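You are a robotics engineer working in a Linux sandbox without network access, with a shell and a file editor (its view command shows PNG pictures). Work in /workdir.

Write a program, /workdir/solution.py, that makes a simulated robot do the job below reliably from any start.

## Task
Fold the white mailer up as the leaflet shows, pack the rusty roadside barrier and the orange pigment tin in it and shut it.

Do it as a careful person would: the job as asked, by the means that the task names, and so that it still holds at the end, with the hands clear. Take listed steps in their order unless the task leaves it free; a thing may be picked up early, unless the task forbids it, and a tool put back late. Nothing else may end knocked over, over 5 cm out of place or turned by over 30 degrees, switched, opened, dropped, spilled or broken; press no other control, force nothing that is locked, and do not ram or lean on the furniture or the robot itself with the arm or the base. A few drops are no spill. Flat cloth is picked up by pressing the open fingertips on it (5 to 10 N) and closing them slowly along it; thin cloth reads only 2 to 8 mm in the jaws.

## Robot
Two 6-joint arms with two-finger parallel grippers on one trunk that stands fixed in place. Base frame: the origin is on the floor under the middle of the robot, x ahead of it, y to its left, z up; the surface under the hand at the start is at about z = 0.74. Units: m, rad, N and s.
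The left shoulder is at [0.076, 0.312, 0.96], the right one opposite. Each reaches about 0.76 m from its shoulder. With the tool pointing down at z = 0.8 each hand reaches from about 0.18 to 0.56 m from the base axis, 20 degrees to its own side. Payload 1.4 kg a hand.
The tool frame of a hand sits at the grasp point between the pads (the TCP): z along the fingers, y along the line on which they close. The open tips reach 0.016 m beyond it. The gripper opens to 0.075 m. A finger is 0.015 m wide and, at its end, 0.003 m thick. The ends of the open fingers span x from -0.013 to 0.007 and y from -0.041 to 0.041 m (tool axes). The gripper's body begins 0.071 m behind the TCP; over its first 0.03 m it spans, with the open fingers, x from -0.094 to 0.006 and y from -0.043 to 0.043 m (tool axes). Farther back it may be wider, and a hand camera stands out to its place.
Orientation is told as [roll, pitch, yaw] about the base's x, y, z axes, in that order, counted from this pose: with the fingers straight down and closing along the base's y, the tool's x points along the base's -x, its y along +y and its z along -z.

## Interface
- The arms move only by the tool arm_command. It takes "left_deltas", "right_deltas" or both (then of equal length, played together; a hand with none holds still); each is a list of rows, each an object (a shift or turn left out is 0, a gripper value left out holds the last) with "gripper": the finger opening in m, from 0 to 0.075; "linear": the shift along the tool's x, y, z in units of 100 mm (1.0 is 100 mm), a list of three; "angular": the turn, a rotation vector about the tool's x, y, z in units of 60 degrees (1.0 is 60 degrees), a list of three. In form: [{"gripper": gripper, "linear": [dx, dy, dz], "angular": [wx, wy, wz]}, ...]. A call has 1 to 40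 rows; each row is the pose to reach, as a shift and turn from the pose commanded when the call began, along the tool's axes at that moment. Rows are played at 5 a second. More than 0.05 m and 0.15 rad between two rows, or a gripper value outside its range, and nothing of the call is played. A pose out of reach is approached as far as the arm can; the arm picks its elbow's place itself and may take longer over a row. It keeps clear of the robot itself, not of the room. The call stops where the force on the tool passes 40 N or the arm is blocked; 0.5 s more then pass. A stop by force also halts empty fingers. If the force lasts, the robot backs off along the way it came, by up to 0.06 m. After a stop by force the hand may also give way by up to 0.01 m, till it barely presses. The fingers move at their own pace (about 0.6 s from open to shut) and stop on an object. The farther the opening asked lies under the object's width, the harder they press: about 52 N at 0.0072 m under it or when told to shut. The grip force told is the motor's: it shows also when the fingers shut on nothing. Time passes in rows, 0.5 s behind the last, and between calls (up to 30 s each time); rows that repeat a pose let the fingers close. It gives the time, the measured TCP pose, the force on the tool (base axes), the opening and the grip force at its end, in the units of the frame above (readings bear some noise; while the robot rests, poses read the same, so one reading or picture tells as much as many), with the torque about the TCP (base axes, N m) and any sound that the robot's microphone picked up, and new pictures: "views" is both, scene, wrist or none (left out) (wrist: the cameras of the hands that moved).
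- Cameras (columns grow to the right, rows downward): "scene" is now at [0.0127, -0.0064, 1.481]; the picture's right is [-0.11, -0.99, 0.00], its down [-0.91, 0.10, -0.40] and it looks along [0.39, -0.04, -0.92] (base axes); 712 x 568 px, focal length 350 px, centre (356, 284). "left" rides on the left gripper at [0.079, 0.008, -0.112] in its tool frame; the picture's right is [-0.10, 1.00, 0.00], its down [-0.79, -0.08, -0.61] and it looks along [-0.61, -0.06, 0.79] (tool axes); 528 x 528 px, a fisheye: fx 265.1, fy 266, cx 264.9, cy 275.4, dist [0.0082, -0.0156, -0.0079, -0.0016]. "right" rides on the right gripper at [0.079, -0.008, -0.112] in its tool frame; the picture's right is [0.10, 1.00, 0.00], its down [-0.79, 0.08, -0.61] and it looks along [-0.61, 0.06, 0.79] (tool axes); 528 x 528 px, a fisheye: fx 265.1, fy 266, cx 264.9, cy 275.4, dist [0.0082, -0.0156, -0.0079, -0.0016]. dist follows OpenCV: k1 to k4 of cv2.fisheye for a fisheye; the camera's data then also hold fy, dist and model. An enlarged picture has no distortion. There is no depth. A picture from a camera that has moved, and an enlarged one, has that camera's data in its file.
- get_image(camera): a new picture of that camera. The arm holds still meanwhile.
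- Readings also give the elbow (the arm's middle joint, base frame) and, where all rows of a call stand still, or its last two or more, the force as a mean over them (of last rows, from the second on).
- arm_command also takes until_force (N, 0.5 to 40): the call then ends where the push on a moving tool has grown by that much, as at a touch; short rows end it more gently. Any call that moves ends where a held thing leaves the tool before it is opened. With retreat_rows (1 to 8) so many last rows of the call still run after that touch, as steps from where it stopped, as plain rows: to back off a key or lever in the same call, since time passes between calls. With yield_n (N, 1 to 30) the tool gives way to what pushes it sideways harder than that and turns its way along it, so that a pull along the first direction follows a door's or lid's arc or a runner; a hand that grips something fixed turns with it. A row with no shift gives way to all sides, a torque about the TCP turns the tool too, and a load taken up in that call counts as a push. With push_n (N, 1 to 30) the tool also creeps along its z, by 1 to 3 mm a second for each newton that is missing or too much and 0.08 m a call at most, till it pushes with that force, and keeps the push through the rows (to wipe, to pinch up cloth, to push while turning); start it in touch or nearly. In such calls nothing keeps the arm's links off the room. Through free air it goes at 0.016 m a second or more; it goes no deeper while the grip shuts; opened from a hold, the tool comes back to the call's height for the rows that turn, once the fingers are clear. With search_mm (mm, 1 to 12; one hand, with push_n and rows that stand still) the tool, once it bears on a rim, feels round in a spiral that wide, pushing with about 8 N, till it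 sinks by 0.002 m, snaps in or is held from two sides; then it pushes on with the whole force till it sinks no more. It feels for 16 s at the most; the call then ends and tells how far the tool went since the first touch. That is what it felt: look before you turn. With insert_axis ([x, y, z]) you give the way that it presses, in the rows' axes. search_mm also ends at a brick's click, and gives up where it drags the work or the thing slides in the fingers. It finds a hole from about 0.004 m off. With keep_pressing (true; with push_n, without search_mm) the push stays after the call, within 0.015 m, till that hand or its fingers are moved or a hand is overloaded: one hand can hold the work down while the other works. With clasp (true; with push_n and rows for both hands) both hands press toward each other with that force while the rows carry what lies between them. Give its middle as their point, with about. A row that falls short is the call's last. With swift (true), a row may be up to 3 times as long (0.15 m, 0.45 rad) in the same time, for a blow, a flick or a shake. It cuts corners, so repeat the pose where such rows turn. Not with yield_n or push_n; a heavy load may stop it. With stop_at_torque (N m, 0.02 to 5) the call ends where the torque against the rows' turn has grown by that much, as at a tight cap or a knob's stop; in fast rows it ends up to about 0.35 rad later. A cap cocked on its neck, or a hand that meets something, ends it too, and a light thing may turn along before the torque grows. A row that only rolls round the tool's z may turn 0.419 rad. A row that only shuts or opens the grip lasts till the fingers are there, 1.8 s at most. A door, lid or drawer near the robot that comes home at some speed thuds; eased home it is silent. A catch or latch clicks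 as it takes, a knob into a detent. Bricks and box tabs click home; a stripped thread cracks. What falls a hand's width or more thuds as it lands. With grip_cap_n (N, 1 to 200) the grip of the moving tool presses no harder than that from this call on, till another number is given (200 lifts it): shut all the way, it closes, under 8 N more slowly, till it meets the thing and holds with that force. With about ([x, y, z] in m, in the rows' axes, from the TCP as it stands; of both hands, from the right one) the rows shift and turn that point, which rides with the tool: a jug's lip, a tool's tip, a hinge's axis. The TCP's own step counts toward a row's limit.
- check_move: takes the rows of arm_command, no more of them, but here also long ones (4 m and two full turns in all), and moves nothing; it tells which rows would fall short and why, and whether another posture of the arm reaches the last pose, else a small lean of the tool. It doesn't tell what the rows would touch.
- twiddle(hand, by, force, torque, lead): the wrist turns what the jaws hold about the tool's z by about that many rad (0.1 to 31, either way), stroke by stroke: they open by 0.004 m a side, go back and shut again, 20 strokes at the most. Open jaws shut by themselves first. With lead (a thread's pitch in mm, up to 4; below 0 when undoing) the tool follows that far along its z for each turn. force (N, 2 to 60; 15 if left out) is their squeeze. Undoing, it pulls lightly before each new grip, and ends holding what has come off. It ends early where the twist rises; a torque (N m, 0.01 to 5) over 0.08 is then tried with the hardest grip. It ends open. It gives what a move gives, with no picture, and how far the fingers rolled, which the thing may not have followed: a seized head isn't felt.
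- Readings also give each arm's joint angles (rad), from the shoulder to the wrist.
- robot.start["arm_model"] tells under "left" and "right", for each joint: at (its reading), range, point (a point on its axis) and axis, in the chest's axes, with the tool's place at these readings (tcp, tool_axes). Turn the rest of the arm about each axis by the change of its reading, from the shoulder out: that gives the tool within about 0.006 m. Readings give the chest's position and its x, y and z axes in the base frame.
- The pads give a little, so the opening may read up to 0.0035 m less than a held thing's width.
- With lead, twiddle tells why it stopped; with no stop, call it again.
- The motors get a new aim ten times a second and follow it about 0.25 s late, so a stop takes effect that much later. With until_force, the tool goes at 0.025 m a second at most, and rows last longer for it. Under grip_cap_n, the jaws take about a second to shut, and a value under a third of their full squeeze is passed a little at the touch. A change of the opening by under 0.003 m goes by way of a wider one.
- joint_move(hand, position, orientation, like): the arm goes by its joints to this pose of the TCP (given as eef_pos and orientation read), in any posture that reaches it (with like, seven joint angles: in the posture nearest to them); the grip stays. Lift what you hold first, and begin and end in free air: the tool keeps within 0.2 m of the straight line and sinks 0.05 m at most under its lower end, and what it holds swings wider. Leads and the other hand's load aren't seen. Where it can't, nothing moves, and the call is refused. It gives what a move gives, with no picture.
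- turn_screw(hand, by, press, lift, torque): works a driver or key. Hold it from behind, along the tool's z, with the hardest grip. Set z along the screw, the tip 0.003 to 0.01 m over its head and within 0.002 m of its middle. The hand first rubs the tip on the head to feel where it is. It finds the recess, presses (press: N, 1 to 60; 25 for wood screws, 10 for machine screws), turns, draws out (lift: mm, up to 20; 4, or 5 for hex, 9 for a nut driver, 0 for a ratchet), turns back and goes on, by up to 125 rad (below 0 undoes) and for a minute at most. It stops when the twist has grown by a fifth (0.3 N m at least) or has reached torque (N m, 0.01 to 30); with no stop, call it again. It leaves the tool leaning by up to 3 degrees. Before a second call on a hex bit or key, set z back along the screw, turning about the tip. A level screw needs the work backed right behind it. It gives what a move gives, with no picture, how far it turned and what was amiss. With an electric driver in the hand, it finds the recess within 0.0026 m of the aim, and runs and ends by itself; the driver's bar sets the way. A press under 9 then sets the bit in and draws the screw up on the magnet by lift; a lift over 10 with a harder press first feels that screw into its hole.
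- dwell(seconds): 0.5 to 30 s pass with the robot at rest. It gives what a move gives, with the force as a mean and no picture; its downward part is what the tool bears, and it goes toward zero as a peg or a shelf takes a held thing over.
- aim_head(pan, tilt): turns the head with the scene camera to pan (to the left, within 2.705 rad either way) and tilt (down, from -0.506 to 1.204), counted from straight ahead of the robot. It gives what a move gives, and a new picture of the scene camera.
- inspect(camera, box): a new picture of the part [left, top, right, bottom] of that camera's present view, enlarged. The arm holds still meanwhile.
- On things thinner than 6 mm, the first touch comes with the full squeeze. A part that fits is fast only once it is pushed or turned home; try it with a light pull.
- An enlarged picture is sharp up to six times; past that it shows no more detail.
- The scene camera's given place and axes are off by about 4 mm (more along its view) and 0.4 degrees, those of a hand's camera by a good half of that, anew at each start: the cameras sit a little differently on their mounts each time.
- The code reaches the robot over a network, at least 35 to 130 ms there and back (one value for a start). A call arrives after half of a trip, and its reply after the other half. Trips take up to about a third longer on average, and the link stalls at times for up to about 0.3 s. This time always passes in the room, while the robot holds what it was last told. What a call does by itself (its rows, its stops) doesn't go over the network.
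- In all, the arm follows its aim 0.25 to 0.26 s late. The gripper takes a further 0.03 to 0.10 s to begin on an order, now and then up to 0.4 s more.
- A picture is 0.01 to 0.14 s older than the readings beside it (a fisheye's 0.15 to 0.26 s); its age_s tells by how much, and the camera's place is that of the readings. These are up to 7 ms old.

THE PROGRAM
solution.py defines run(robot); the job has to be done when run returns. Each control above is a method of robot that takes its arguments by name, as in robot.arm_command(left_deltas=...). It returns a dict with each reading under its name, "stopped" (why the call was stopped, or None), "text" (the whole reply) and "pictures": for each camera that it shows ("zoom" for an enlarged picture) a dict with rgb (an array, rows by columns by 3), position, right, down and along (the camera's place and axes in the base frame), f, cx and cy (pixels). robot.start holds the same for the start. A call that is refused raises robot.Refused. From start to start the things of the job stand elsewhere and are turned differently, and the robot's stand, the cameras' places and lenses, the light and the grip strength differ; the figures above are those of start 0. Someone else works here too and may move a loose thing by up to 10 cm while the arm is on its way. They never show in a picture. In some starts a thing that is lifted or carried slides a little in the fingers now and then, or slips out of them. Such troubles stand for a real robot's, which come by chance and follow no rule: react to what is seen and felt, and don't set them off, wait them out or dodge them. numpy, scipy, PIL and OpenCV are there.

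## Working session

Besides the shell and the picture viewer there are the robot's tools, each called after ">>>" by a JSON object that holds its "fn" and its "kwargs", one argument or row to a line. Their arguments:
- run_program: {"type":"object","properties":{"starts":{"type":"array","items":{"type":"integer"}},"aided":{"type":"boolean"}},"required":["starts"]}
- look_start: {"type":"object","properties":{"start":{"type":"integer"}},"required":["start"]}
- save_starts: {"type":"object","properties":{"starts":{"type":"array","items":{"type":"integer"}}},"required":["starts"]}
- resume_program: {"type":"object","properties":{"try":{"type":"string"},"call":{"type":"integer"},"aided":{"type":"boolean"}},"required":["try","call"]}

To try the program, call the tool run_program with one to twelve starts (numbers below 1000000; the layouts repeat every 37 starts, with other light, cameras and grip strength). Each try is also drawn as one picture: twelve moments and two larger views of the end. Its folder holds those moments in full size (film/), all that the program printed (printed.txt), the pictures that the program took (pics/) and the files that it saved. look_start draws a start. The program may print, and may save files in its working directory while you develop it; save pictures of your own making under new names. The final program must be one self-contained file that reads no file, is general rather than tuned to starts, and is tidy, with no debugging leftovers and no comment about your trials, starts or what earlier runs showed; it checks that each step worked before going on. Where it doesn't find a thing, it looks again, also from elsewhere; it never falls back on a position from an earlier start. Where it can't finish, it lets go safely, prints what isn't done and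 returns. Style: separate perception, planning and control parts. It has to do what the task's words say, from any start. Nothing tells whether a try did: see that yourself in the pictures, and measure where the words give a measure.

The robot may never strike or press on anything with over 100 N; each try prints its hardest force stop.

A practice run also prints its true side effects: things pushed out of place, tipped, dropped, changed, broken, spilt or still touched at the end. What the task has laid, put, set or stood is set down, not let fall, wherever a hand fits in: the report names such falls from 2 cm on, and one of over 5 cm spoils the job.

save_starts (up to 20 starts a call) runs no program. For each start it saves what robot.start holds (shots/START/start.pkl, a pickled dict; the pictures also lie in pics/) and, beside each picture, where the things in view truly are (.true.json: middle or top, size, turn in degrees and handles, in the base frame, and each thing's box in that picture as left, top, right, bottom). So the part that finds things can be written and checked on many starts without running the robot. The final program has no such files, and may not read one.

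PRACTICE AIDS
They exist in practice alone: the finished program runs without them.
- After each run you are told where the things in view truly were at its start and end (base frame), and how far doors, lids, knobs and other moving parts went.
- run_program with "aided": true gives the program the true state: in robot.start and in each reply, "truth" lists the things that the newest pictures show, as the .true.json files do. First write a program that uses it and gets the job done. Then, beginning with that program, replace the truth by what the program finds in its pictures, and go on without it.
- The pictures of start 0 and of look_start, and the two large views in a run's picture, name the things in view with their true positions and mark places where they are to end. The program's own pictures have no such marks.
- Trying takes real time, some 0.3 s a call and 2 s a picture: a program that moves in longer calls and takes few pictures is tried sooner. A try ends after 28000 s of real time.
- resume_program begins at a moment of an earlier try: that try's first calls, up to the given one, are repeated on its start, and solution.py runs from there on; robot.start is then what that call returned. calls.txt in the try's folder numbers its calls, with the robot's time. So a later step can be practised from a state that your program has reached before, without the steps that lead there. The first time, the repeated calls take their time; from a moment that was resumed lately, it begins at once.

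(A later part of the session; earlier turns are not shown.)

```bash
cd /workdir; cat dev/strokes.py dev/ctrl.py dev/eyes.py dev/work.py
```

```text
TIP = (1, 0, 16)
FLIP = (-1, 1)
GRIP_SPOTS = {"front": (-85, 85), "inner": (-12, 12)}


def between(states, step=12.0):
    """These states of the mailer with others between, no more than so many degrees or millimetres apart."""
    way = [states[0]]
    for a, b in zip(states[:-1], states[1:]):
        change = max(np.degrees(np.abs(b.angles - a.angles).sum() + np.linalg.norm(rotvec(b.R @ a.R.T))),
                     np.linalg.norm(b.origin - a.origin) / MM / 2)
        count = max(1, int(np.ceil(change / step)))
        way += [a.toward(b, (i + 1) / count) for i in range(count)]
    return way


def flat_on(mailer, name, pitch, flip):
    """Tool axes with the pads flat on a panel, the fingers pointing at its crease but for the pitch."""
    along, out, inside = mailer.axes(name)
    return tool_frame(column(sind(pitch)) * along - column(cosd(pitch)) * out, column(np.sign(flip)) * inside)


def drawn_back(step, distances, opening, mailer=None, touch=None):
    return [Step(step.p - step.R[..., 2] * d * MM, step.R, (0, 0, 0), opening, mailer or step.mailer,
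                 step.touch if touch is None else touch) for d in distances]


def lowest_corner(R):
    return 1 + 5 * np.clip(-R[..., 2, 0] / 0.15, -1, 1)


def pinch_stroke(mailer, name, turn, along, pitch, flip, press=22.0):
    """Pinches a panel that lies low between its edge and its crease, and tips it up about the inner fingertip."""
    parent, rest = PANELS[INDEX[name]].parent, mailer[name]
    flat = mailer.folded({name: 0})
    touch = ("table", name, parent, PANELS[INDEX[parent]].parent)

    def step(lean, height, opening, state, push=0.0, share=1.0, speed=0.05):
        R = flat_on(mailer.folded({name: 90 + lean}), name, pitch, flip)
        place = flat.on(name, along, -5.5 + (1 - share) * opening / 2, height + 1.5)
        return Step(place, R, vector(lowest_corner(R), share * np.sign(flip) * opening / 2, 16), opening, state,
                    touch, -push * UP, speed)
    held = 6 + 65 * cosd(rest)
    tips = [step(lean, 0, held, mailer.folded({name: rest + lean}), press, speed=0.04)
            for lean in np.linspace(5, turn, 5)]
    after = mailer.folded({name: sprung_back(rest + turn)})
    return {"hover": [step(-3, 30 + 65 * sind(rest), OPEN, mailer), step(-3, 8, OPEN, mailer)],
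            "land": [step(-3, 0, OPEN, mailer, speed=0.02), step(-3, -1, OPEN, mailer, press, 0.45, 0.03)],
            "tip": tips,
            "leave": [step(turn, 0, OPEN, after, 4)] + drawn_back(step(turn, 2, OPEN, after), (15, 40, 65), OPEN)}


def grip_stroke(rest, states, name, along, out, pitch, flip, press=8.0, opening=36.0, touch=()):
    """Takes a raised panel between the pads, leads it through these states and lets go in the last."""
    touch = (name, *touch)

    def step(state, push=0.0):
        return Step(state.on(name, along, out), flat_on(state, name, pitch, flip), TIP, 0, state, touch, -push * UP)
    loads = [press * (0 < i < len(states) - 1) for i in range(len(states))]
    return {"reach": drawn_back(step(states[0]), (60, 35, 15, 0), opening, rest),
            "lead": [step(state, load) for state, load in zip(states, loads)],
            "leave": drawn_back(step(states[-1]), (0, 25, 55), opening)}


def leaning(mailer, lean_x, lean_y, roll):
    """Tool axes with the hand leaning toward the mailer's X and Y, and the jaws turned from its X."""
    z = -mailer.way(np.tan(np.radians(lean_x)), np.tan(np.radians(lean_y)), 1.0)
    return tool_frame(z, mailer.way(cosd(roll), sind(roll)))


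def pin_stroke(states, x, y, lean_x, lean_y, roll, press=15.0):
    """Presses the floor to the table with shut fingertips while the mailer goes through these states."""
    R = leaning(states[0], lean_x, lean_y, roll)

    def step(state, height, push=0.0, speed=0.08):
        return Step(state.at(x, y, 3 + height), R, vector(lowest_corner(R), 0, 16), 0, state, ("table", "floor"),
                    -push * UP, speed)
    return {"hover": [step(states[0], height) for height in (85, 45, 8)],
            "land": [step(states[0], 0, 0, 0.02), step(states[0], -1, press, 0.03)],
            "stay": [step(state, -1, press) for state in states[1:]],
            "leave": [step(states[-1], height) for height in (3, 45, 85)]}


class Arm:
    """What is known of one arm: its errors, its last command and the true angles that this aims at."""

    def __init__(self, hand, reading):
        self.hand, self.kin = hand, Kinematics(hand)
        self.offsets = np.zeros(6)
        self.trim, self.drag, self.torque, self.shift = np.zeros(6), np.zeros(6), np.zeros(6), np.zeros(3)
        self.read(reading)
        self.aim, self.target, self.opening, self.adrift = self.pose, self.angles(), min(self.width, OPEN), True

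    def read(self, reading):
        self.pose = np.array(reading[self.hand + "_eef_pos"]), from_rpy(reading[self.hand + "_orientation"])
        self.measured = self.kin.inverse(*self.pose)[0]
        self.width = reading[self.hand + "_grip_width"] / MM
        self.force = np.array(reading[self.hand + "_force"])

    def reoffset(self, offsets):
        self.target, self.offsets = self.target + offsets - self.offsets, offsets

    def angles(self):
        return self.measured + self.offsets + self.kin.sag(self.measured) - self.kin.FLEX * self.torque

    def place(self, tip=(0, 0, 0)):
        p, R = self.kin.forward(self.angles())[:2]
        return p + self.shift + R @ tip * MM

    def command(self, q, torque):
        """The pose to ask for, so that the soft joints come to rest at q under this load."""
        self.drag = np.clip(self.drag + (q - self.target) / 0.002, -1, 1)
        self.target, self.torque = q, torque
        give = torque * (1 / self.kin.STIFFNESS + self.kin.FLEX) + self.kin.FRICTION * self.drag + self.trim
        return self.kin.forward(q - self.offsets - self.kin.sag(q - self.offsets) + give)[:2]

    def goal(self, step):
        q = self.kin.inverse(step.p - self.shift, step.R)[0]
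        return q, self.kin.torques(q, step.tip, step.push), step.opening, step.speed


class Hands:
    """Plays steps on the arms."""

    def __init__(self, robot):
        self.robot, self.reply = robot, robot.start
        self.arms = {hand: Arm(hand, robot.start) for hand in HANDS}

    def __getitem__(self, hand):
        return self.arms[hand]

    def play(self, rows, **options):
        """Rows are (position, axes, opening) for each hand. Tells whether all of them ran."""
        for first in range(0, len(next(iter(rows.values()))), 40):
            for hand, poses in rows.items():
                p0, R0 = self[hand].aim
                options[hand + "_deltas"] = [
                    {"gripper": float(opening * MM), "linear": (R0.T @ (p - p0) * 10).tolist(),
                     "angular": (rotvec(R0.T @ R) * 3 / np.pi).tolist()} for p, R, opening in poses[first:first + 40]]
            self.reply = self.robot.arm_command(**options)
            for arm in self.arms.values():
                arm.read(self.reply)
            for hand, poses in rows.items():
                *self[hand].aim, self[hand].opening = poses[first:first + 40][-1]
            if self.reply["stopped"]:
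                for hand in rows:
                    arm = self[hand]
                    arm.torque = np.zeros(6)
                    arm.aim, arm.target, arm.adrift = arm.pose, arm.angles(), True
                return False
        return True

    def run(self, goals, **options):
        """Goals are (angles, torques, opening, speed), as many for each hand."""
        rows = {hand: [] for hand in goals}
        for legs in zip(*goals.values()):
            count = 1
            for hand, (q, torque, _, speed) in zip(goals, legs):
                arm = self[hand]
                ends = np.array([arm.target + arm.torque / arm.kin.STIFFNESS, q + torque / arm.kin.STIFFNESS])
                p, R = arm.kin.forward(np.linspace(*ends, 9))[:2]
                shift = 8 * np.linalg.norm(np.diff(p, axis=0), axis=1).max()
                turn = 8 * np.linalg.norm(rotvec(R[1:] @ R[:-1].transpose(0, 2, 1)), axis=1).max()
                count = max(count, int(np.ceil(max(shift / (0.2 * speed), turn / min(0.12, 2 * speed)))))
            for hand, (q, torque, opening, _) in zip(goals, legs):
                arm = self[hand]
                for qi, ti in zip(np.linspace(arm.target, q, count + 1)[1:],
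                                  np.linspace(arm.torque, torque, count + 1)[1:]):
                    rows[hand].append((*arm.command(qi, ti), opening))
        return self.play(rows, **options)

    def follow(self, hand, steps, **options):
        return self.run({hand: [self[hand].goal(step) for step in steps]}, **options)

    def travel(self, hand, way, opening):
        """Goes through free air by these joint angles."""
        arm = self[hand]
        arm.trim = np.zeros(6)
        done = self.run({hand: [(q, np.zeros(6), opening, 0.18) for q in way + way[-1:]]})
        if done and (arm.adrift or np.abs(arm.angles() - arm.target).max() > 0.03):
            arm.aim, arm.adrift = arm.kin.forward(arm.measured + arm.kin.FRICTION * arm.drag)[:2], False
            arm.target = arm.angles()
            done = self.run({hand: [(way[-1], np.zeros(6), opening, 0.18)]})
        return done

    def settle(self, hand, within=0.001):
        """Works off what the joints' friction leaves of the last move in free air."""
        arm = self[hand]
        for _ in range(3):
            miss = arm.target - arm.angles()
            if np.linalg.norm(arm.kin.forward(arm.target)[0] + arm.shift - arm.place()) < within:
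                break
            off = np.abs(miss) > 0.0012
            arm.trim = arm.trim + 0.8 * np.clip(miss, -0.02, 0.02) * off
            arm.drag = np.where(off, np.clip(arm.drag + 1.2 * np.sign(miss), -1, 1), arm.drag)
            self.play({hand: [(*arm.command(arm.target, arm.torque), arm.opening)]})

    def squeeze(self, hand, opening, force=200):
        """Moves the fingers alone and gives the width that they come to."""
        self.play({hand: [(*self[hand].aim, opening)] * 2}, grip_cap_n=force)
        return self[hand].width


ON_TABLE = np.array([0.006, 0.006, 0.0, 0.0, 0.0, 0.04])
IN_AIR = np.array([0.006, 0.006, 0.006, 0.1, 0.1, 0.04])
CUT_AT_START = np.zeros(len(PANELS))


def camera_pose(kin, q, errors, seat):
    """Where a hand camera is at these read angles; errors are the joints' offsets and the mount's shift and turn."""
    p, R = kin.forward(q + errors[:6] + kin.sag(q))[:2]
    R_seat = R @ cv2.Rodrigues(errors[9:12])[0]
    return p + R @ errors[6:9] + R_seat @ seat[0], R_seat @ seat[1]


class Eyes:
    """Takes pictures and places their cameras by what is known of their errors."""

    def __init__(self, robot, hands):
        self.robot, self.hands = robot, hands
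        self.seats, self.errors, self.head, self.head_error = {}, {}, None, np.zeros(6)
        for hand in HANDS:
            view, (p, R) = View(robot.start["pictures"][hand]), hands[hand].pose
            self.seats[hand], self.errors[hand] = ((view.position - p) @ R, R.T @ view.R), np.zeros(12)

    def mask_arms(self, view):
        mask = np.zeros(view.blocked.shape, np.uint8)
        for arm in self.hands.arms.values():
            balls = arm_balls(arm.kin, arm.angles(), arm.width)
            sight = balls - view.position
            shown = (unit(sight) @ view.R[:, 2] > 0.15) & (np.linalg.norm(sight, axis=1) > RADII + 0.045)
            centres = view.project(balls)
            sizes = view.focal[0] * (RADII + 0.002) / np.maximum(sight @ view.R[:, 2], 0.02)
            if view.dist is not None:
                sizes = view.focal[0] * (RADII + 0.002) / np.linalg.norm(sight, axis=1)
            for centre, size in zip(centres[shown], sizes[shown]):
                cv2.circle(mask, np.round(centre).astype(int).tolist(), int(size), 1, -1)
        dark = cv2.blur(view.rgb.max(2), (5, 5)) < 0.28 * np.percentile(view.rgb.max(2), 90)
        view.blocked = cv2.dilate(mask | dark, np.ones((3, 3))) > 0
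        return view

    def raw(self, hand):
        """A picture of a hand's camera as given, and the arm's read angles that go with it."""
        view = View(self.robot.get_image(camera=hand)["pictures"][hand])
        R = view.R @ self.seats[hand][1].T
        return view, self.hands[hand].kin.inverse(view.position - R @ self.seats[hand][0], R)[0]

    def placed(self, hand, view, q):
        arm = self.hands[hand]
        view.position, view.R = camera_pose(arm.kin, q - arm.kin.FLEX * arm.torque, self.errors[hand], self.seats[hand])
        view.hub = view.position - view.R @ self.seats[hand][1].T @ self.seats[hand][0]
        view.spread = np.array([0.0015, 0.0015, 0.0015, 0.006, 0.006, 0.006])
        return self.mask_arms(view)

    def wrist(self, hand):
        return self.placed(hand, *self.raw(hand))

    def corrected(self, picture):
        view = View(picture)
        view.nudge(self.head_error)
        view.spread = np.array([0.0015, 0.0015, 0.0015, 0.0015, 0.0015, 0.002])
        return self.mask_arms(view)

    def scene(self, pan=None, tilt=None):
        reply = self.robot.get_image(camera="scene") if pan is None else self.robot.aim_head(pan=pan, tilt=tilt)
        self.head = self.corrected(reply["pictures"]["scene"])
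        return self.head

    def close_up(self, points, margin=15):
        """The part of the scene camera's view round these points, enlarged."""
        pixels = self.head.project(points)
        size = np.array(self.head.rgb.shape[1::-1])
        half = min(((np.ptp(pixels, axis=0) + 2 * margin) / size).max(), 1.0) * size / 2
        centre = np.clip((pixels.min(0) + pixels.max(0)) / 2, half, size - half)
        box = np.round(np.r_[centre - half, centre + half]).astype(int).tolist()
        return self.corrected(self.robot.inspect(camera="scene", box=box)["pictures"]["zoom"])

    def learn_mount(self, hand, view, q):
        arm = self.hands[hand]
        error = mount_error(view, *arm.kin.forward(q)[:2], arm.width * MM)
        if error is not None:
            self.errors[hand][6:9] = error
        return error

    def sight(self, hand, view, q, mailer):
        """Where a hand camera is in the mailer's axes, or None if it doesn't show the mailer well."""
        self.placed(hand, view, q).spread = np.array([0.01, 0.01, 0.01, 0.06, 0.06, 0.06])
        _, agreed, expected = fit_mailer(mailer, [view], np.zeros(6), CUT_AT_START, reaches=(36, 30, 20, 12, 8, 5, 3, 3))
        if agreed.sum() < max(90, 0.6 * expected.sum()):
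            return None
        return hand, q, (view.position - mailer.origin) @ mailer.R, mailer.R.T @ view.R

    def calibrate(self, sights, mailer, mounts):
        """Finds the joints' offsets, the mounts' errors and the mailer's place that explain these sights."""
        spread = np.r_[[0.015] * 3, [0.08] * 3, 0.0006, 0.0006, 0.002, [0.005] * 3]
        prior = np.r_[np.concatenate([np.r_[np.zeros(6), mounts[hand], np.zeros(3)] for hand in HANDS]), 0, 0, 0]

        def moved(x):
            return mailer.laid(*(mailer.origin[:2] + x[24:26]), mailer.yaw + np.degrees(x[26]))

        def misses(x):
            blank, rows = moved(x), [(x - prior) / np.r_[spread, spread, 0.01, 0.01, 0.04]]
            for hand, q, position, R in sights:
                seat, errors = self.seats[hand], x[12 * HANDS.index(hand):][:12]
                p_model, R_model = camera_pose(self.hands[hand].kin, q, errors, seat)
                to_tcp = -seat[1].T @ seat[0]
                rows.append((p_model + R_model @ to_tcp - blank.origin - blank.R @ (position + R @ to_tcp)) / 0.0012)
                rows.append(rotvec(R_model @ (blank.R @ R).T) / 0.006)
            return np.concatenate(rows)
        x = least_squares(misses, prior, loss="soft_l1", x_scale=0.01).x
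        for i, hand in enumerate(HANDS):
            self.errors[hand] = x[12 * i:12 * i + 12]
            self.hands[hand].reoffset(self.errors[hand][:6])
        return moved(x)

    def calibrate_head(self, mailer):
        view = self.close_up(corners_of(mailer))
        position, R = view.position, view.R
        view.spread = np.array([0.004, 0.004, 0.006, 0.007, 0.007, 0.007])
        _, agreed, expected = fit_mailer(mailer, [view], np.zeros(6), CUT_AT_START)
        if agreed.sum() > 0.5 * expected.sum():
            turn = view.R @ R.T @ cv2.Rodrigues(self.head_error[3:])[0]
            self.head_error = np.r_[self.head_error[:3] + view.position - position, rotvec(turn)]

    def track(self, mailer, views, unsure, pose_spread=ON_TABLE):
        """The mailer as these views show it, and the share of its edges that agree.

        unsure gives for some creases the angles between which they are searched.
        """
        loose = CARRIED_BY[:, [INDEX[name] for name in unsure]].any(1)
        angle_spread = np.where(mailer.angles != 0, 0.06, 0.01)
        cameras = [(v.position, v.R, v.hub) for v in views]
        mailer = fit_mailer(mailer, views, pose_spread, angle_spread / 2, ~loose)[0]
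        for name, (low, high) in unsure.items():
            tried = np.arange(low, high + 1, 1.5)
            scores = [agreement(mailer.folded({name: a}), views, CARRIED_BY[:, INDEX[name]])
                      - abs(a - mailer[name]) / 15 for a in tried]
            mailer = mailer.folded({name: tried[np.argmax(scores)]})
            angle_spread[INDEX[name]] = 0.06
        for view, camera in zip(views, cameras):
            view.position, view.R, view.hub = camera
        return fit_mailer(mailer, views, pose_spread, angle_spread, reaches=(10, 8, 5, 3, 3))


class Stuck(Exception):
    """A step can't be done."""


def other(hand):
    return HANDS[1 - HANDS.index(hand)]


class Workplace:
    """What the robot knows of the table, and its ways to look and to get about."""

    def __init__(self, robot):
        self.hands, self.room = Hands(robot), Room()
        self.eyes, self.planner = Eyes(robot, self.hands), Planner(self.room)
        self.mailer = self.wood = self.table = None

    def obstacle(self, hand):
        """The other arm as it stands."""
        arm = self.hands[other(hand)]
        return arm_balls(arm.kin, arm.angles(), arm.width), RADII

    def go(self, hand, q, opening):
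        arm = self.hands[hand]
        way = self.planner.route(hand, arm.target, q, max(opening, arm.width), self.mailer, self.obstacle(hand))
        if way is None or not self.hands.travel(hand, way, opening):
            raise Stuck(f"the {hand} hand finds no free way")

    def go_to(self, hand, step):
        self.hands[hand].shift = np.zeros(3)
        self.go(hand, self.hands[hand].goal(step)[0], step.opening)

    def park(self, hand):
        kin = self.hands[hand].kin
        self.go(hand, kin.inverse(np.array([0.17, 0.55 * kin.side, 1.0]), rot(UP, 0.9 * kin.side) @ DOWN)[0], OPEN)

    def survey(self):
        """Finds the table, the blank, the leaflet and the goods with the arms out of the way."""
        for hand in HANDS:
            self.park(hand)
        for pan, tilt in ((0.0, 1.15), (0.3, 1.1), (-0.3, 1.1)):
            view = self.eyes.scene(pan, tilt)
            top = Overhead(view, (0.1, -0.6), (0.95, 0.75), 0.005)
            self.wood = wood_colour(top)
            self.mailer = None if self.wood is None else find_blank(top, self.wood)
            if self.mailer is not None:
                break
        else:
            raise Stuck("the flat mailer isn't to be seen")
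        self.table = near, far, right, left = find_table(top, self.wood)
        leaflet = find_leaflet(top, self.wood, self.table, covered_by(self.mailer, view, top, 0.02))
        self.room.blocks["next table"] = Block((0.6, right - 0.33, TABLE), (0.8, 0.6, 0.18))
        self.room.blocks["leaflet"] = leaflet or Block((far - 0.11, right + 0.24, 0.875), (0.26, 0.5, 0.27))
        self.room.blocks.update(find_goods(view, self.wood, self.table, self.mailer))

    def calibrate(self):
        """Learns the errors of both arms and all cameras from the outline of the flat blank."""
        sights, mounts = [], {}
        for hand in HANDS:
            measured = []
            for q in self.planner.lookouts(hand, self.mailer, 6):
                self.go(hand, q, OPEN)
                view, read = self.eyes.raw(hand)
                measured += [e for e in [self.eyes.learn_mount(hand, view, read)] if e is not None]
                mounts[hand] = np.median(measured, 0) if measured else np.zeros(3)
                sight = self.eyes.sight(hand, view, read, self.mailer)
                if sight is not None:
                    sights.append(sight)
                    self.mailer = self.eyes.calibrate(sights, self.mailer, {h: mounts.get(h, np.zeros(3)) for h in HANDS})
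            self.park(hand)
        self.eyes.calibrate_head(self.mailer)
        return sights

    def look(self, hand=None, unsure=None, pose_spread=ON_TABLE, scene=True):
        """Brings the mailer's state up to date, and the place of the hand that looks."""
        views = [self.eyes.wrist(hand)] if hand else []
        hub = views[0].hub if hand else None
        if scene:
            views.append(self.eyes.close_up(corners_of(self.mailer)))
        self.mailer, agreed, expected = self.eyes.track(self.mailer, views, unsure or {}, pose_spread)
        if hand:
            self.hands[hand].shift = views[0].hub - hub
        return views, agreed, expected
```

```bash
cd /workdir; cat dev/job.py dev/dbg.py dev/e10.py dev/vision.py; cat mk.sh last.sh pm.sh
```

```text
class Job(Workplace):
    def best(self, build, ranges, hands=HANDS, beside=None):
        """The hand and the values with which a stroke is done best, or None; build takes the mailer first."""
        plans = [(*self.planner.choose(hand, lambda **v: build(self.mailer, **v), ranges, beside), hand) for hand in hands]
        cost, values, hand = min(plans, key=lambda plan: plan[0])
        return (hand, lambda mailer: build(mailer, **values)) if cost < 100 else None

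    def approach(self, plan, what, pose_spread=ON_TABLE):
        """Goes to where a stroke begins and fits the stroke to what the hand sees from there."""
        if plan is None:
            raise Stuck(f"no hand can get at {what}")
        hand, build = plan
        self.go_to(hand, steps_of(build(self.mailer))[0])
        self.look(hand, pose_spread=pose_spread, scene=False)
        return hand, build(self.mailer)

    def pinch(self, name, turn=45, hands=HANDS):
        spots = GRIP_SPOTS[name.split()[-1]]
        plan = self.best(lambda m, **v: pinch_stroke(m, name, turn, **v),
                         dict(along=(*spots, 0, 60), pitch=(-35, 35, 0, 12), flip=FLIP), hands)
        hand, stroke = self.approach(plan, name)
        rest = self.mailer[name]
        self.hands.follow(hand, stroke["hover"])
        self.hands.settle(hand)
        tell(self, hand, "hover")
        self.hands.follow(hand, stroke["land"])
        tell(self, hand, "land")
        width = self.hands.squeeze(hand, 40, 12)
        tell(self, hand, "shut")
        for step in stroke["tip"]:
            step.opening = 40
            self.hands.follow(hand, [step])
            tell(self, hand, "tip")
        self.hands.follow(hand, stroke["leave"], grip_cap_n=200)
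        self.mailer = stroke["leave"][-1].mailer
        self.look(hand, {name: (rest - 3, self.mailer[name] + 25)})
        return hand

np.set_printoptions(precision=3, suppress=True, linewidth=220)
import builtins, pickle, os, time, sys, traceback
from PIL import Image
_log=open('log.txt','w')
def print(*a,**k): builtins.print(*a,**k,file=_log,flush=True)
TR={}
def short(n): return n[13:].replace('outer wall','wall').replace('wall top','top').replace('inner wall','inner').replace('lid wing','wing').replace('tuck flap','flap').replace('front wall','front').replace('back wall','back')
def ab(n): return n.replace('left ','L').replace('right ','R').replace('front ear','fe').replace('back ear','be').replace(' ','')
class Spy:
    def __init__(s,robot,n=0): s.r=robot; s.n=n; s.start=robot.start; s.Refused=robot.Refused; s.fresh={}; s.t=0; s.upd(robot.start)
    def upd(s,r):
        s.t=r.get('time',s.t)
        for t in r.get('truth',[]):
            k=short(t['name']) if 'now' in t else t['name']; TR[k]=t['now'] if 'now' in t else t; s.fresh[k]=s.n
    def __getattr__(s,name):
        f=getattr(s.r,name)
        def call(**k):
            r=f(**k); s.n+=1; s.upd(r)
            if r.get('stopped'): print(f'   !! call {s.n} stopped:',r['stopped'])
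            if r.get('sound'): print(f'   ~~ call {s.n} sound:',r['sound'])
            return r
        return call
SPY=None
def truth_line(m=None):
    out=[f"{ab(k)}={TR[k]:.0f}{'' if SPY.fresh[k]==SPY.n else '?'}" for k in INDEX if k in TR and abs(TR[k])>1.5]
    t=TR.get('white mailer')
    if t: out.append(f"@{t['centre'][0]*1000:.0f},{t['centre'][1]*1000:.0f},{t['yaw']:.0f}"+(f" z{t['centre'][2]*1000-741:.0f} tilt{t['tilt']}" if t['tilt'] or t['centre'][2]>0.7425 else ''))
    return ' '.join(out)
def est_line(m): return ' '.join(f"{ab(k)}={m[k]:.0f}" for k in INDEX if abs(m[k])>1.5)+f" @{m.origin[0]*1000:.1f},{m.origin[1]*1000:.1f},{m.yaw:.1f}"
def overlay(view,m):
    im=view.rgb.copy(); im[view.blocked]=im[view.blocked]*0.6+[0,0,60]
    panel,place,pix,nor=outline_in(view,m.frames)
    if len(pix):
      off,f=find_edges(view,pix,nor,3)
      for p,o,ff in zip(pix,off,f): cv2.circle(im,tuple(np.round(p*16).astype(int).tolist()),16,(0,200,0) if ff and abs(o)<1.5 else (255,0,0),-1,cv2.LINE_AA,4)
    return im
def tell(J,h,tag):
    a=J.hands[h]; m=J.mailer; R=a.kin.forward(a.angles())[1]
    loc=lambda p:np.round((p-m.origin)@m.R*1000).astype(int).tolist()
    e=(a.place()-a.kin.forward(a.target)[0]-a.shift)@m.R*1000
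    print(f"  [{SPY.n}] {tag} {h[0].upper()} tip{loc(a.place(TIP))} err{np.round(e).astype(int).tolist()} w={a.width:.1f} F{np.round(a.force@m.R).astype(int).tolist()} |",truth_line())
def snap(J,h=None,scene=True):
    if h: J.eyes.wrist(h)
    if scene: J.eyes.close_up(corners_of(J.mailer))
def instrument(cls):
    look=cls.look
    def look2(s,hand=None,unsure=None,*a,**k):
        before=s.mailer; shots=[]; track=s.eyes.track
        def tr(m,views,*aa):
            pickle.dump((m,[{**v.__dict__,'bright':None} for v in views],aa,{k:TR[k] for k in TR if SPY.fresh[k]>=SPY.n-2}),open(f'look{SPY.n:03}.pkl','wb')); return track(m,views,*aa)
        s.eyes.track=tr
        try: r=look(s,hand,unsure,*a,**k)
        finally: del s.eyes.track
        views,ag,ex=r; ims=[overlay(v,s.mailer) for v in views]; H=max(i.shape[0] for i in ims)
        Image.fromarray(np.hstack([np.pad(i,((0,H-i.shape[0]),(0,0),(0,0))) for i in ims])).save(f'ov{SPY.n:03}.jpg',quality=88)
        print(f"  [{SPY.n}] look {ag.sum():.0f}/{ex.sum():.0f}",'' if not hand else np.round(s.hands[hand].shift*1000,1),est_line(s.mailer),'|',truth_line())
        return r
    cls.look=look2
    choose=Planner.choose
    def choose2(s,hand,build,ranges,*a,**k):
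        c,v=choose(s,hand,build,ranges,*a,**k)
        if not getattr(s,'quiet',0): print(f"  plan {hand[0].upper()} {c:.1f}",' '.join(f'{k}={x:.0f}' for k,x in v.items()))
        return c,v
    Planner.choose=choose2
def checkpoint(J,name):
    r=J.hands.robot; rep=J.hands.reply; J.hands.robot=J.eyes.robot=None; J.hands.reply={k:v for k,v in rep.items() if k!='pictures'}
    pickle.dump((J,SPY.n,dict(TR)),open(f'cp_{name}.pkl','wb')); J.hands.robot=J.eyes.robot=r
    print(f'== {name} call {SPY.n} t={SPY.t:.0f} real={time.time()-T0:.0f}')
T0=time.time()
def begin(robot,cls):
    """new job, or the one of /workdir/resume.txt when resumed"""
    global SPY
    if robot.start.get('time',0)>0.5:
        path=open('/workdir/resume.txt').read().strip(); J,n,tr=pickle.load(open(path,'rb'))
        SPY=Spy(robot,n); TR.update(tr); SPY.fresh={k:0 for k in TR}; J.hands.robot=J.eyes.robot=SPY; J.__class__=cls
        return J,path.split('cp_')[-1][:-4]
    SPY=Spy(robot); return cls(SPY),None
def stages(robot,cls,todo,until=None):
    register(); instrument(cls); J,done=begin(robot,cls); names=[n for n,_ in todo]
    try:
        for n,f in todo[names.index(done)+1 if done else 0:]:
            print('>>',n); f(J); checkpoint(J,n)
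            if n==until: break
    except Exception: print(traceback.format_exc()[-900:])
def register():
    import types
    m=types.ModuleType('sol'); sys.modules['sol']=m; mine=Mailer.__module__
    for k,v in list(globals().items()):
        if isinstance(v,type) and v.__module__==mine: v.__module__='sol'; setattr(m,k,v)
def cal(J):
    s=J.calibrate(); print(len(s),'sights',[(h,np.degrees(J.eyes.errors[h][:6]).round(1),(J.eyes.errors[h][6:9]*1000).round(1)) for h in HANDS],J.eyes.head_error*1000)
    J.look()
def sur(J):
    J.survey(); print(np.round(J.table,3),est_line(J.mailer),{k:(b.centre.round(3).tolist(),round(np.degrees(b.yaw))) for k,b in J.room.blocks.items()})
def passes(name,n=3):
    def f(J):
        for i in range(n):
            J.pinch(name)
    return f
def run(robot):
    stages(robot,Job,[('survey',sur),('cal',cal),('front',passes('front'))])


class View:
    """One picture with its camera."""

    def __init__(self, picture):
        self.rgb = np.asarray(picture["rgb"])
        self.position = np.array(picture["position"], float)
        u, _, vt = np.linalg.svd(np.column_stack([picture[k] for k in ("right", "down", "along")]))
        self.R = u @ vt
        self.focal = np.array([picture["f"], picture.get("fy", picture["f"])])
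        self.centre = np.array([picture["cx"], picture["cy"]])
        self.dist = picture["dist"] if picture.get("model") == "fisheye" else None
        self.bright = np.log(cv2.GaussianBlur(self.rgb[..., 2].astype(np.float32), (0, 0), 0.7) + 12)
        self.blocked = np.zeros(self.rgb.shape[:2], bool)
        self.spread = np.r_[[0.004] * 3, [0.007] * 3]
        self.hub = self.position.copy()

    def bend(self, angle):
        return angle * (1 + sum(k * angle ** (2 * i + 2) for i, k in enumerate(self.dist)))

    def project(self, points):
        c = (points - self.position) @ self.R
        if self.dist is None:
            return self.centre + self.focal * c[..., :2] / np.maximum(c[..., 2:], 1e-4)
        r = np.maximum(np.linalg.norm(c[..., :2], axis=-1, keepdims=True), 1e-9)
        return self.centre + self.focal * c[..., :2] / r * self.bend(np.minimum(np.arctan2(r, c[..., 2:]), 1.45))

    def rays(self, pixels):
        d = (np.asarray(pixels, float) - self.centre) / self.focal
        if self.dist is not None:
            r = np.maximum(np.linalg.norm(d, axis=-1, keepdims=True), 1e-9)
            table = np.linspace(0, 1.3, 200)
            d = d / r * np.tan(np.interp(r, self.bend(table), table))
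        return np.concatenate([d, np.ones_like(d[..., :1])], -1) @ self.R.T

    def on_plane(self, pixels, z):
        d = self.rays(pixels)
        return self.position + d * (z - self.position[2]) / d[..., 2:]

    def sample(self, image, pixels):
        pixels = pixels.astype(np.float32)
        return cv2.remap(image, pixels[..., 0], pixels[..., 1], cv2.INTER_LINEAR, borderMode=cv2.BORDER_REPLICATE)

    def sees(self, pixels):
        i = np.round(pixels).astype(int)
        ok = ((i >= 2) & (i < np.array(self.rgb.shape[1::-1]) - 2)).all(-1)
        ok[ok] = ~self.blocked[i[ok][:, 1], i[ok][:, 0]]
        return ok

    def nudge(self, step):
        turn = cv2.Rodrigues(step[3:])[0]
        self.position = self.hub + step[:3] + turn @ (self.position - self.hub)
        self.hub = self.hub + step[:3]
        self.R = turn @ self.R


def edge_samples(spacing=0.004):
    """Points along all cut edges: their panel, place, direction and the way out of the card."""
    rows = []
    for i, p in enumerate(PANELS):
        for cut in p.cuts:
            for a, b in zip(cut[:-1], cut[1:]):
                length = np.linalg.norm(b - a)
                count = int(round(length / spacing))
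                if length < 0.005:
                    continue
                along = (b - a) / length
                out = np.array([along[1], -along[0]])
                if p.holds(((a + b) / 2 + out * 0.0015)[None])[0]:
                    out = -out
                rows += [(i, *(a + (b - a) * (k + 0.5) / count), 0, *along, 0, *out, 0) for k in range(count)]
    rows = np.array(rows)
    return rows[:, 0].astype(int), rows[:, 1:4], rows[:, 4:7], rows[:, 7:10]


EDGES = edge_samples()


def card_along(frames, eye, points, skip):
    """Whether a panel lies in front of each point, and whether one lies behind it."""
    before, behind = np.zeros((2, len(points)), bool)
    distance = np.linalg.norm(points - eye, axis=1)
    for i, (p, (R, t)) in enumerate(zip(PANELS, frames)):
        e, d = (eye - t) @ R, (points - eye) @ R / distance[:, None]
        slope = np.where(np.abs(d[:, 2]) < 1e-6, 1e-6, d[:, 2])
        for face in (-CARD / 2, CARD / 2):
            reach = (face - e[2]) / slope
            hit = (reach > 0) & (skip != i) & p.holds(e[:2] + d[:, :2] * np.clip(reach, 0, 3)[:, None])
            before |= hit & (reach < distance - 0.001)
            behind |= hit & (reach >= distance - 0.001)
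    return before, behind


def outline_in(view, frames, counted=None):
    """The rims of the white faces that this view shows against something darker."""
    panel, place, along, out = EDGES if counted is None else (v[counted[EDGES[0]]] for v in EDGES)
    R, t = (np.array(v)[panel] for v in zip(*frames))
    place, along, out = (np.einsum("nij,nj->ni", R, v) for v in (place, along, out))
    place = place + t
    sight = view.position - place
    sight /= np.linalg.norm(sight, axis=1, keepdims=True)
    facing = np.sum(R[:, :, 2] * sight, 1)
    place = place + R[:, :, 2] * np.sign(facing)[:, None] * CARD / 2
    pixel = view.project(place)
    tangent = view.project(place + along * 0.001) - pixel
    normal = tangent[:, ::-1] * [1, -1] / np.maximum(np.linalg.norm(tangent, axis=1, keepdims=True), 1e-9)
    face_width = np.sum((view.project(place + out * 0.001) - pixel) * normal, 1)
    normal *= np.sign(face_width)[:, None]
    cut_width = np.sum((view.project(place - R[:, :, 2] * np.sign(facing)[:, None] * CARD) - pixel) * normal, 1)
    before, behind = card_along(frames, view.position, place + out * 0.002, panel)
    hidden = card_along(frames, view.position, place - out * 0.002, panel)[0]
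    ok = view.sees(pixel) & ~before & ~hidden & (~behind | (cut_width > 1.0)) & (np.abs(facing) > 0.1)
    ok &= (sight @ view.R[:, 2] < -0.3) & (np.linalg.norm(tangent, axis=1) > 0.15)
    return panel[ok], place[ok], pixel[ok], normal[ok]


def find_edges(view, pixel, normal, reach):
    """How far along each normal the picture steps from white to darker, and whether it does."""
    steps = np.arange(-reach - 2, reach + 2.1, 1.0)
    line = pixel[:, None] + normal[:, None] * steps[:, None]
    profile = view.sample(view.bright, line)
    drop = np.exp(profile[:, :-2]) - np.exp(profile[:, 2:])
    drop /= np.exp(profile).max(1, keepdims=True)
    drop[~view.sees(line[:, 1:-1] + 2 * normal[:, None]) | ~view.sees(line[:, 1:-1] - 2 * normal[:, None])] = 0
    peak = (drop[:, 1:-1] >= drop[:, :-2]) & (drop[:, 1:-1] >= drop[:, 2:])
    score = np.where(peak, np.minimum(drop[:, 1:-1], 0.22), 0) * np.exp(-0.5 * (steps[2:-2] / reach) ** 2)
    best = score.argmax(1) + 1
    a, b, c = (drop[np.arange(len(best)), best + k] for k in (-1, 0, 1))
    offset = steps[best + 1] + np.clip(0.5 * (a - c) / np.minimum(a - 2 * b + c, -1e-6), -0.5, 0.5)
    return offset, b > 0.08


def agreement(mailer, views, counted):
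    """By how many points the edges found where the counted panels should show outweigh those missed."""
    total = 0.0
    for view in views:
        panel, _, pixel, normal = outline_in(view, mailer.frames, counted)
        if len(panel):
            offset, found = find_edges(view, pixel, normal, 4)
            total += np.sum(found * np.exp(-0.5 * (offset / 2.5) ** 2) - 0.3)
    return total


def fit_mailer(mailer, views, pose_spread, angle_spread, counted=None, reaches=(30, 20, 12, 8, 5, 3, 3)):
    """Moves the mailer, its creases and the cameras, each within its spread, till the outlines agree.

    Gives the mailer, and for each panel how many points of its edges agree and how many should show.
    """
    count = 6 + len(PANELS)
    spread = np.concatenate([pose_spread, angle_spread] + [v.spread for v in views]) + 1e-7
    moved = np.zeros(len(spread))
    for reach in reaches:
        hinges = np.array([R @ p.pivot + t for p, (R, t) in zip(PANELS, mailer.frames)])
        axes = np.array([R @ p.axis for p, (R, t) in zip(PANELS, mailer.frames)])
        rows, offsets, owners, expected = [], [], [], np.zeros(len(PANELS))
        for k, view in enumerate(views):
            panel, place, pixel, normal = outline_in(view, mailer.frames, counted)
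            if not len(panel):
                continue
            expected += np.bincount(panel, minlength=len(PANELS))
            offset, found = find_edges(view, pixel, normal, reach)
            panel, place, pixel, normal, offset = (v[found] for v in (panel, place, pixel, normal, offset))
            pull = np.stack([np.sum((view.project(place + d * 1e-4) - pixel) * normal, 1) for d in np.eye(3)], 1) * 1e4
            J = np.zeros((len(panel), len(spread)))
            J[:, :6] = np.hstack([pull, np.cross(place - mailer.origin, pull)])
            J[:, 6:count] = np.sum(np.cross(axes, place[:, None] - hinges) * pull[:, None], 2) * CARRIED_BY[panel]
            J[:, count + 6 * k:count + 6 * k + 6] = -np.hstack([pull, np.cross(place - view.hub, pull)])
            rows.append(J * spread)
            offsets.append(offset)
            owners.append(panel)
        if not rows:
            return mailer, expected, expected
        J, offset, panel = np.vstack(rows), np.concatenate(offsets), np.concatenate(owners)
        step = np.zeros(len(spread))
        noise = 1.0 + reach / 3
        for scale in reach * np.array([1.0, 0.5, 0.3, 0.2, 0.2]):
            weight = 1 / (1 + ((offset - J @ step) / scale) ** 2) / noise ** 2
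            step = np.linalg.solve(J.T @ (J * weight[:, None]) + np.eye(len(spread)), J.T @ (weight * offset) - moved)
        moved += step
        miss = np.abs(offset - J @ step)
        step = step * spread
        mailer = Mailer(mailer.origin + step[:3], cv2.Rodrigues(step[3:6])[0] @ mailer.R, mailer.angles + step[6:count])
        for k, view in enumerate(views):
            view.nudge(step[count + 6 * k:count + 6 * k + 6])
    return mailer, np.bincount(panel[miss < 1.5], minlength=len(PANELS)), expected


def find_fingertip(view, guess):
    """The pixel of a dark fingertip's end before a bright ground."""
    fine = 6
    grid = np.stack(np.meshgrid(np.arange(-20, 20, 1 / fine), np.arange(-16, 24, 1 / fine)), -1)
    patch = view.sample(view.rgb[..., 0].astype(np.float32), guess + grid)
    level = (np.percentile(patch, 3) + np.median(patch[:10 * fine])) / 2
    labels = cv2.connectedComponents((patch < level).astype(np.uint8))[1]
    if not labels[-1].any():
        return None
    rows, columns = np.nonzero(labels == np.bincount(labels[-1][labels[-1] > 0]).argmax())
    end = rows < rows.min() + 4 * fine
    if rows.min() == 0 or not 10 < end.sum() / fine ** 2 < 36:
        return None
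    return guess + [columns[end].mean() / fine - 20, rows.min() / fine - 16]


def mount_error(view, p, R, opening):
    """How far a hand camera sits from its given place, in tool axes, by where it sees the fingertips."""
    tips = p + np.array([[0.0056, s * (opening / 2 + 0.00185), 0.016] for s in (-1, 1)]) @ R.T
    guess = view.project(tips)
    seen = [find_fingertip(view, g) for g in guess]
    if any(s is None for s in seen):
        return None
    shift = np.zeros(3)
    for _ in range(3):
        now = view.project(tips - R @ shift)
        J = np.stack([(view.project(tips - R @ (shift + d * 1e-4)) - now).ravel() for d in np.eye(3)], 1) * 1e4
        miss = (np.array(seen) - now).ravel()
        shift += np.linalg.lstsq(J, miss, rcond=None)[0]
    return shift - [0, 0, 0.0025] if np.abs(miss).max() < 1.2 and np.linalg.norm(shift) < 0.015 else None
#!/bin/bash
cd /workdir/dev; out=""; for f in "$@"; do out="$out $f.py"; done; cat $out > ../solution.py; python3 -m py_compile ../solution.py
#!/bin/bash
# last.sh [width] [tail]
cd /workdir; n=$(ls runs | tail -1 | cut -c1-3); for d in runs/${n}_*; do echo "### $d"; cat $d/log.txt $d/printed.txt | cut -c1-${1:-240} | tail -n ${2:-200}; done
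#!/bin/bash
cd /workdir; rm -f pics/m.png; d=$(ls -d runs/* | tail -1); python3 dev/mont.py pics/m.png ${1:-4} ${2:-400} $(ls $d/pics/*.png | grep -v /000_ | grep -E "${3:-png}")
```

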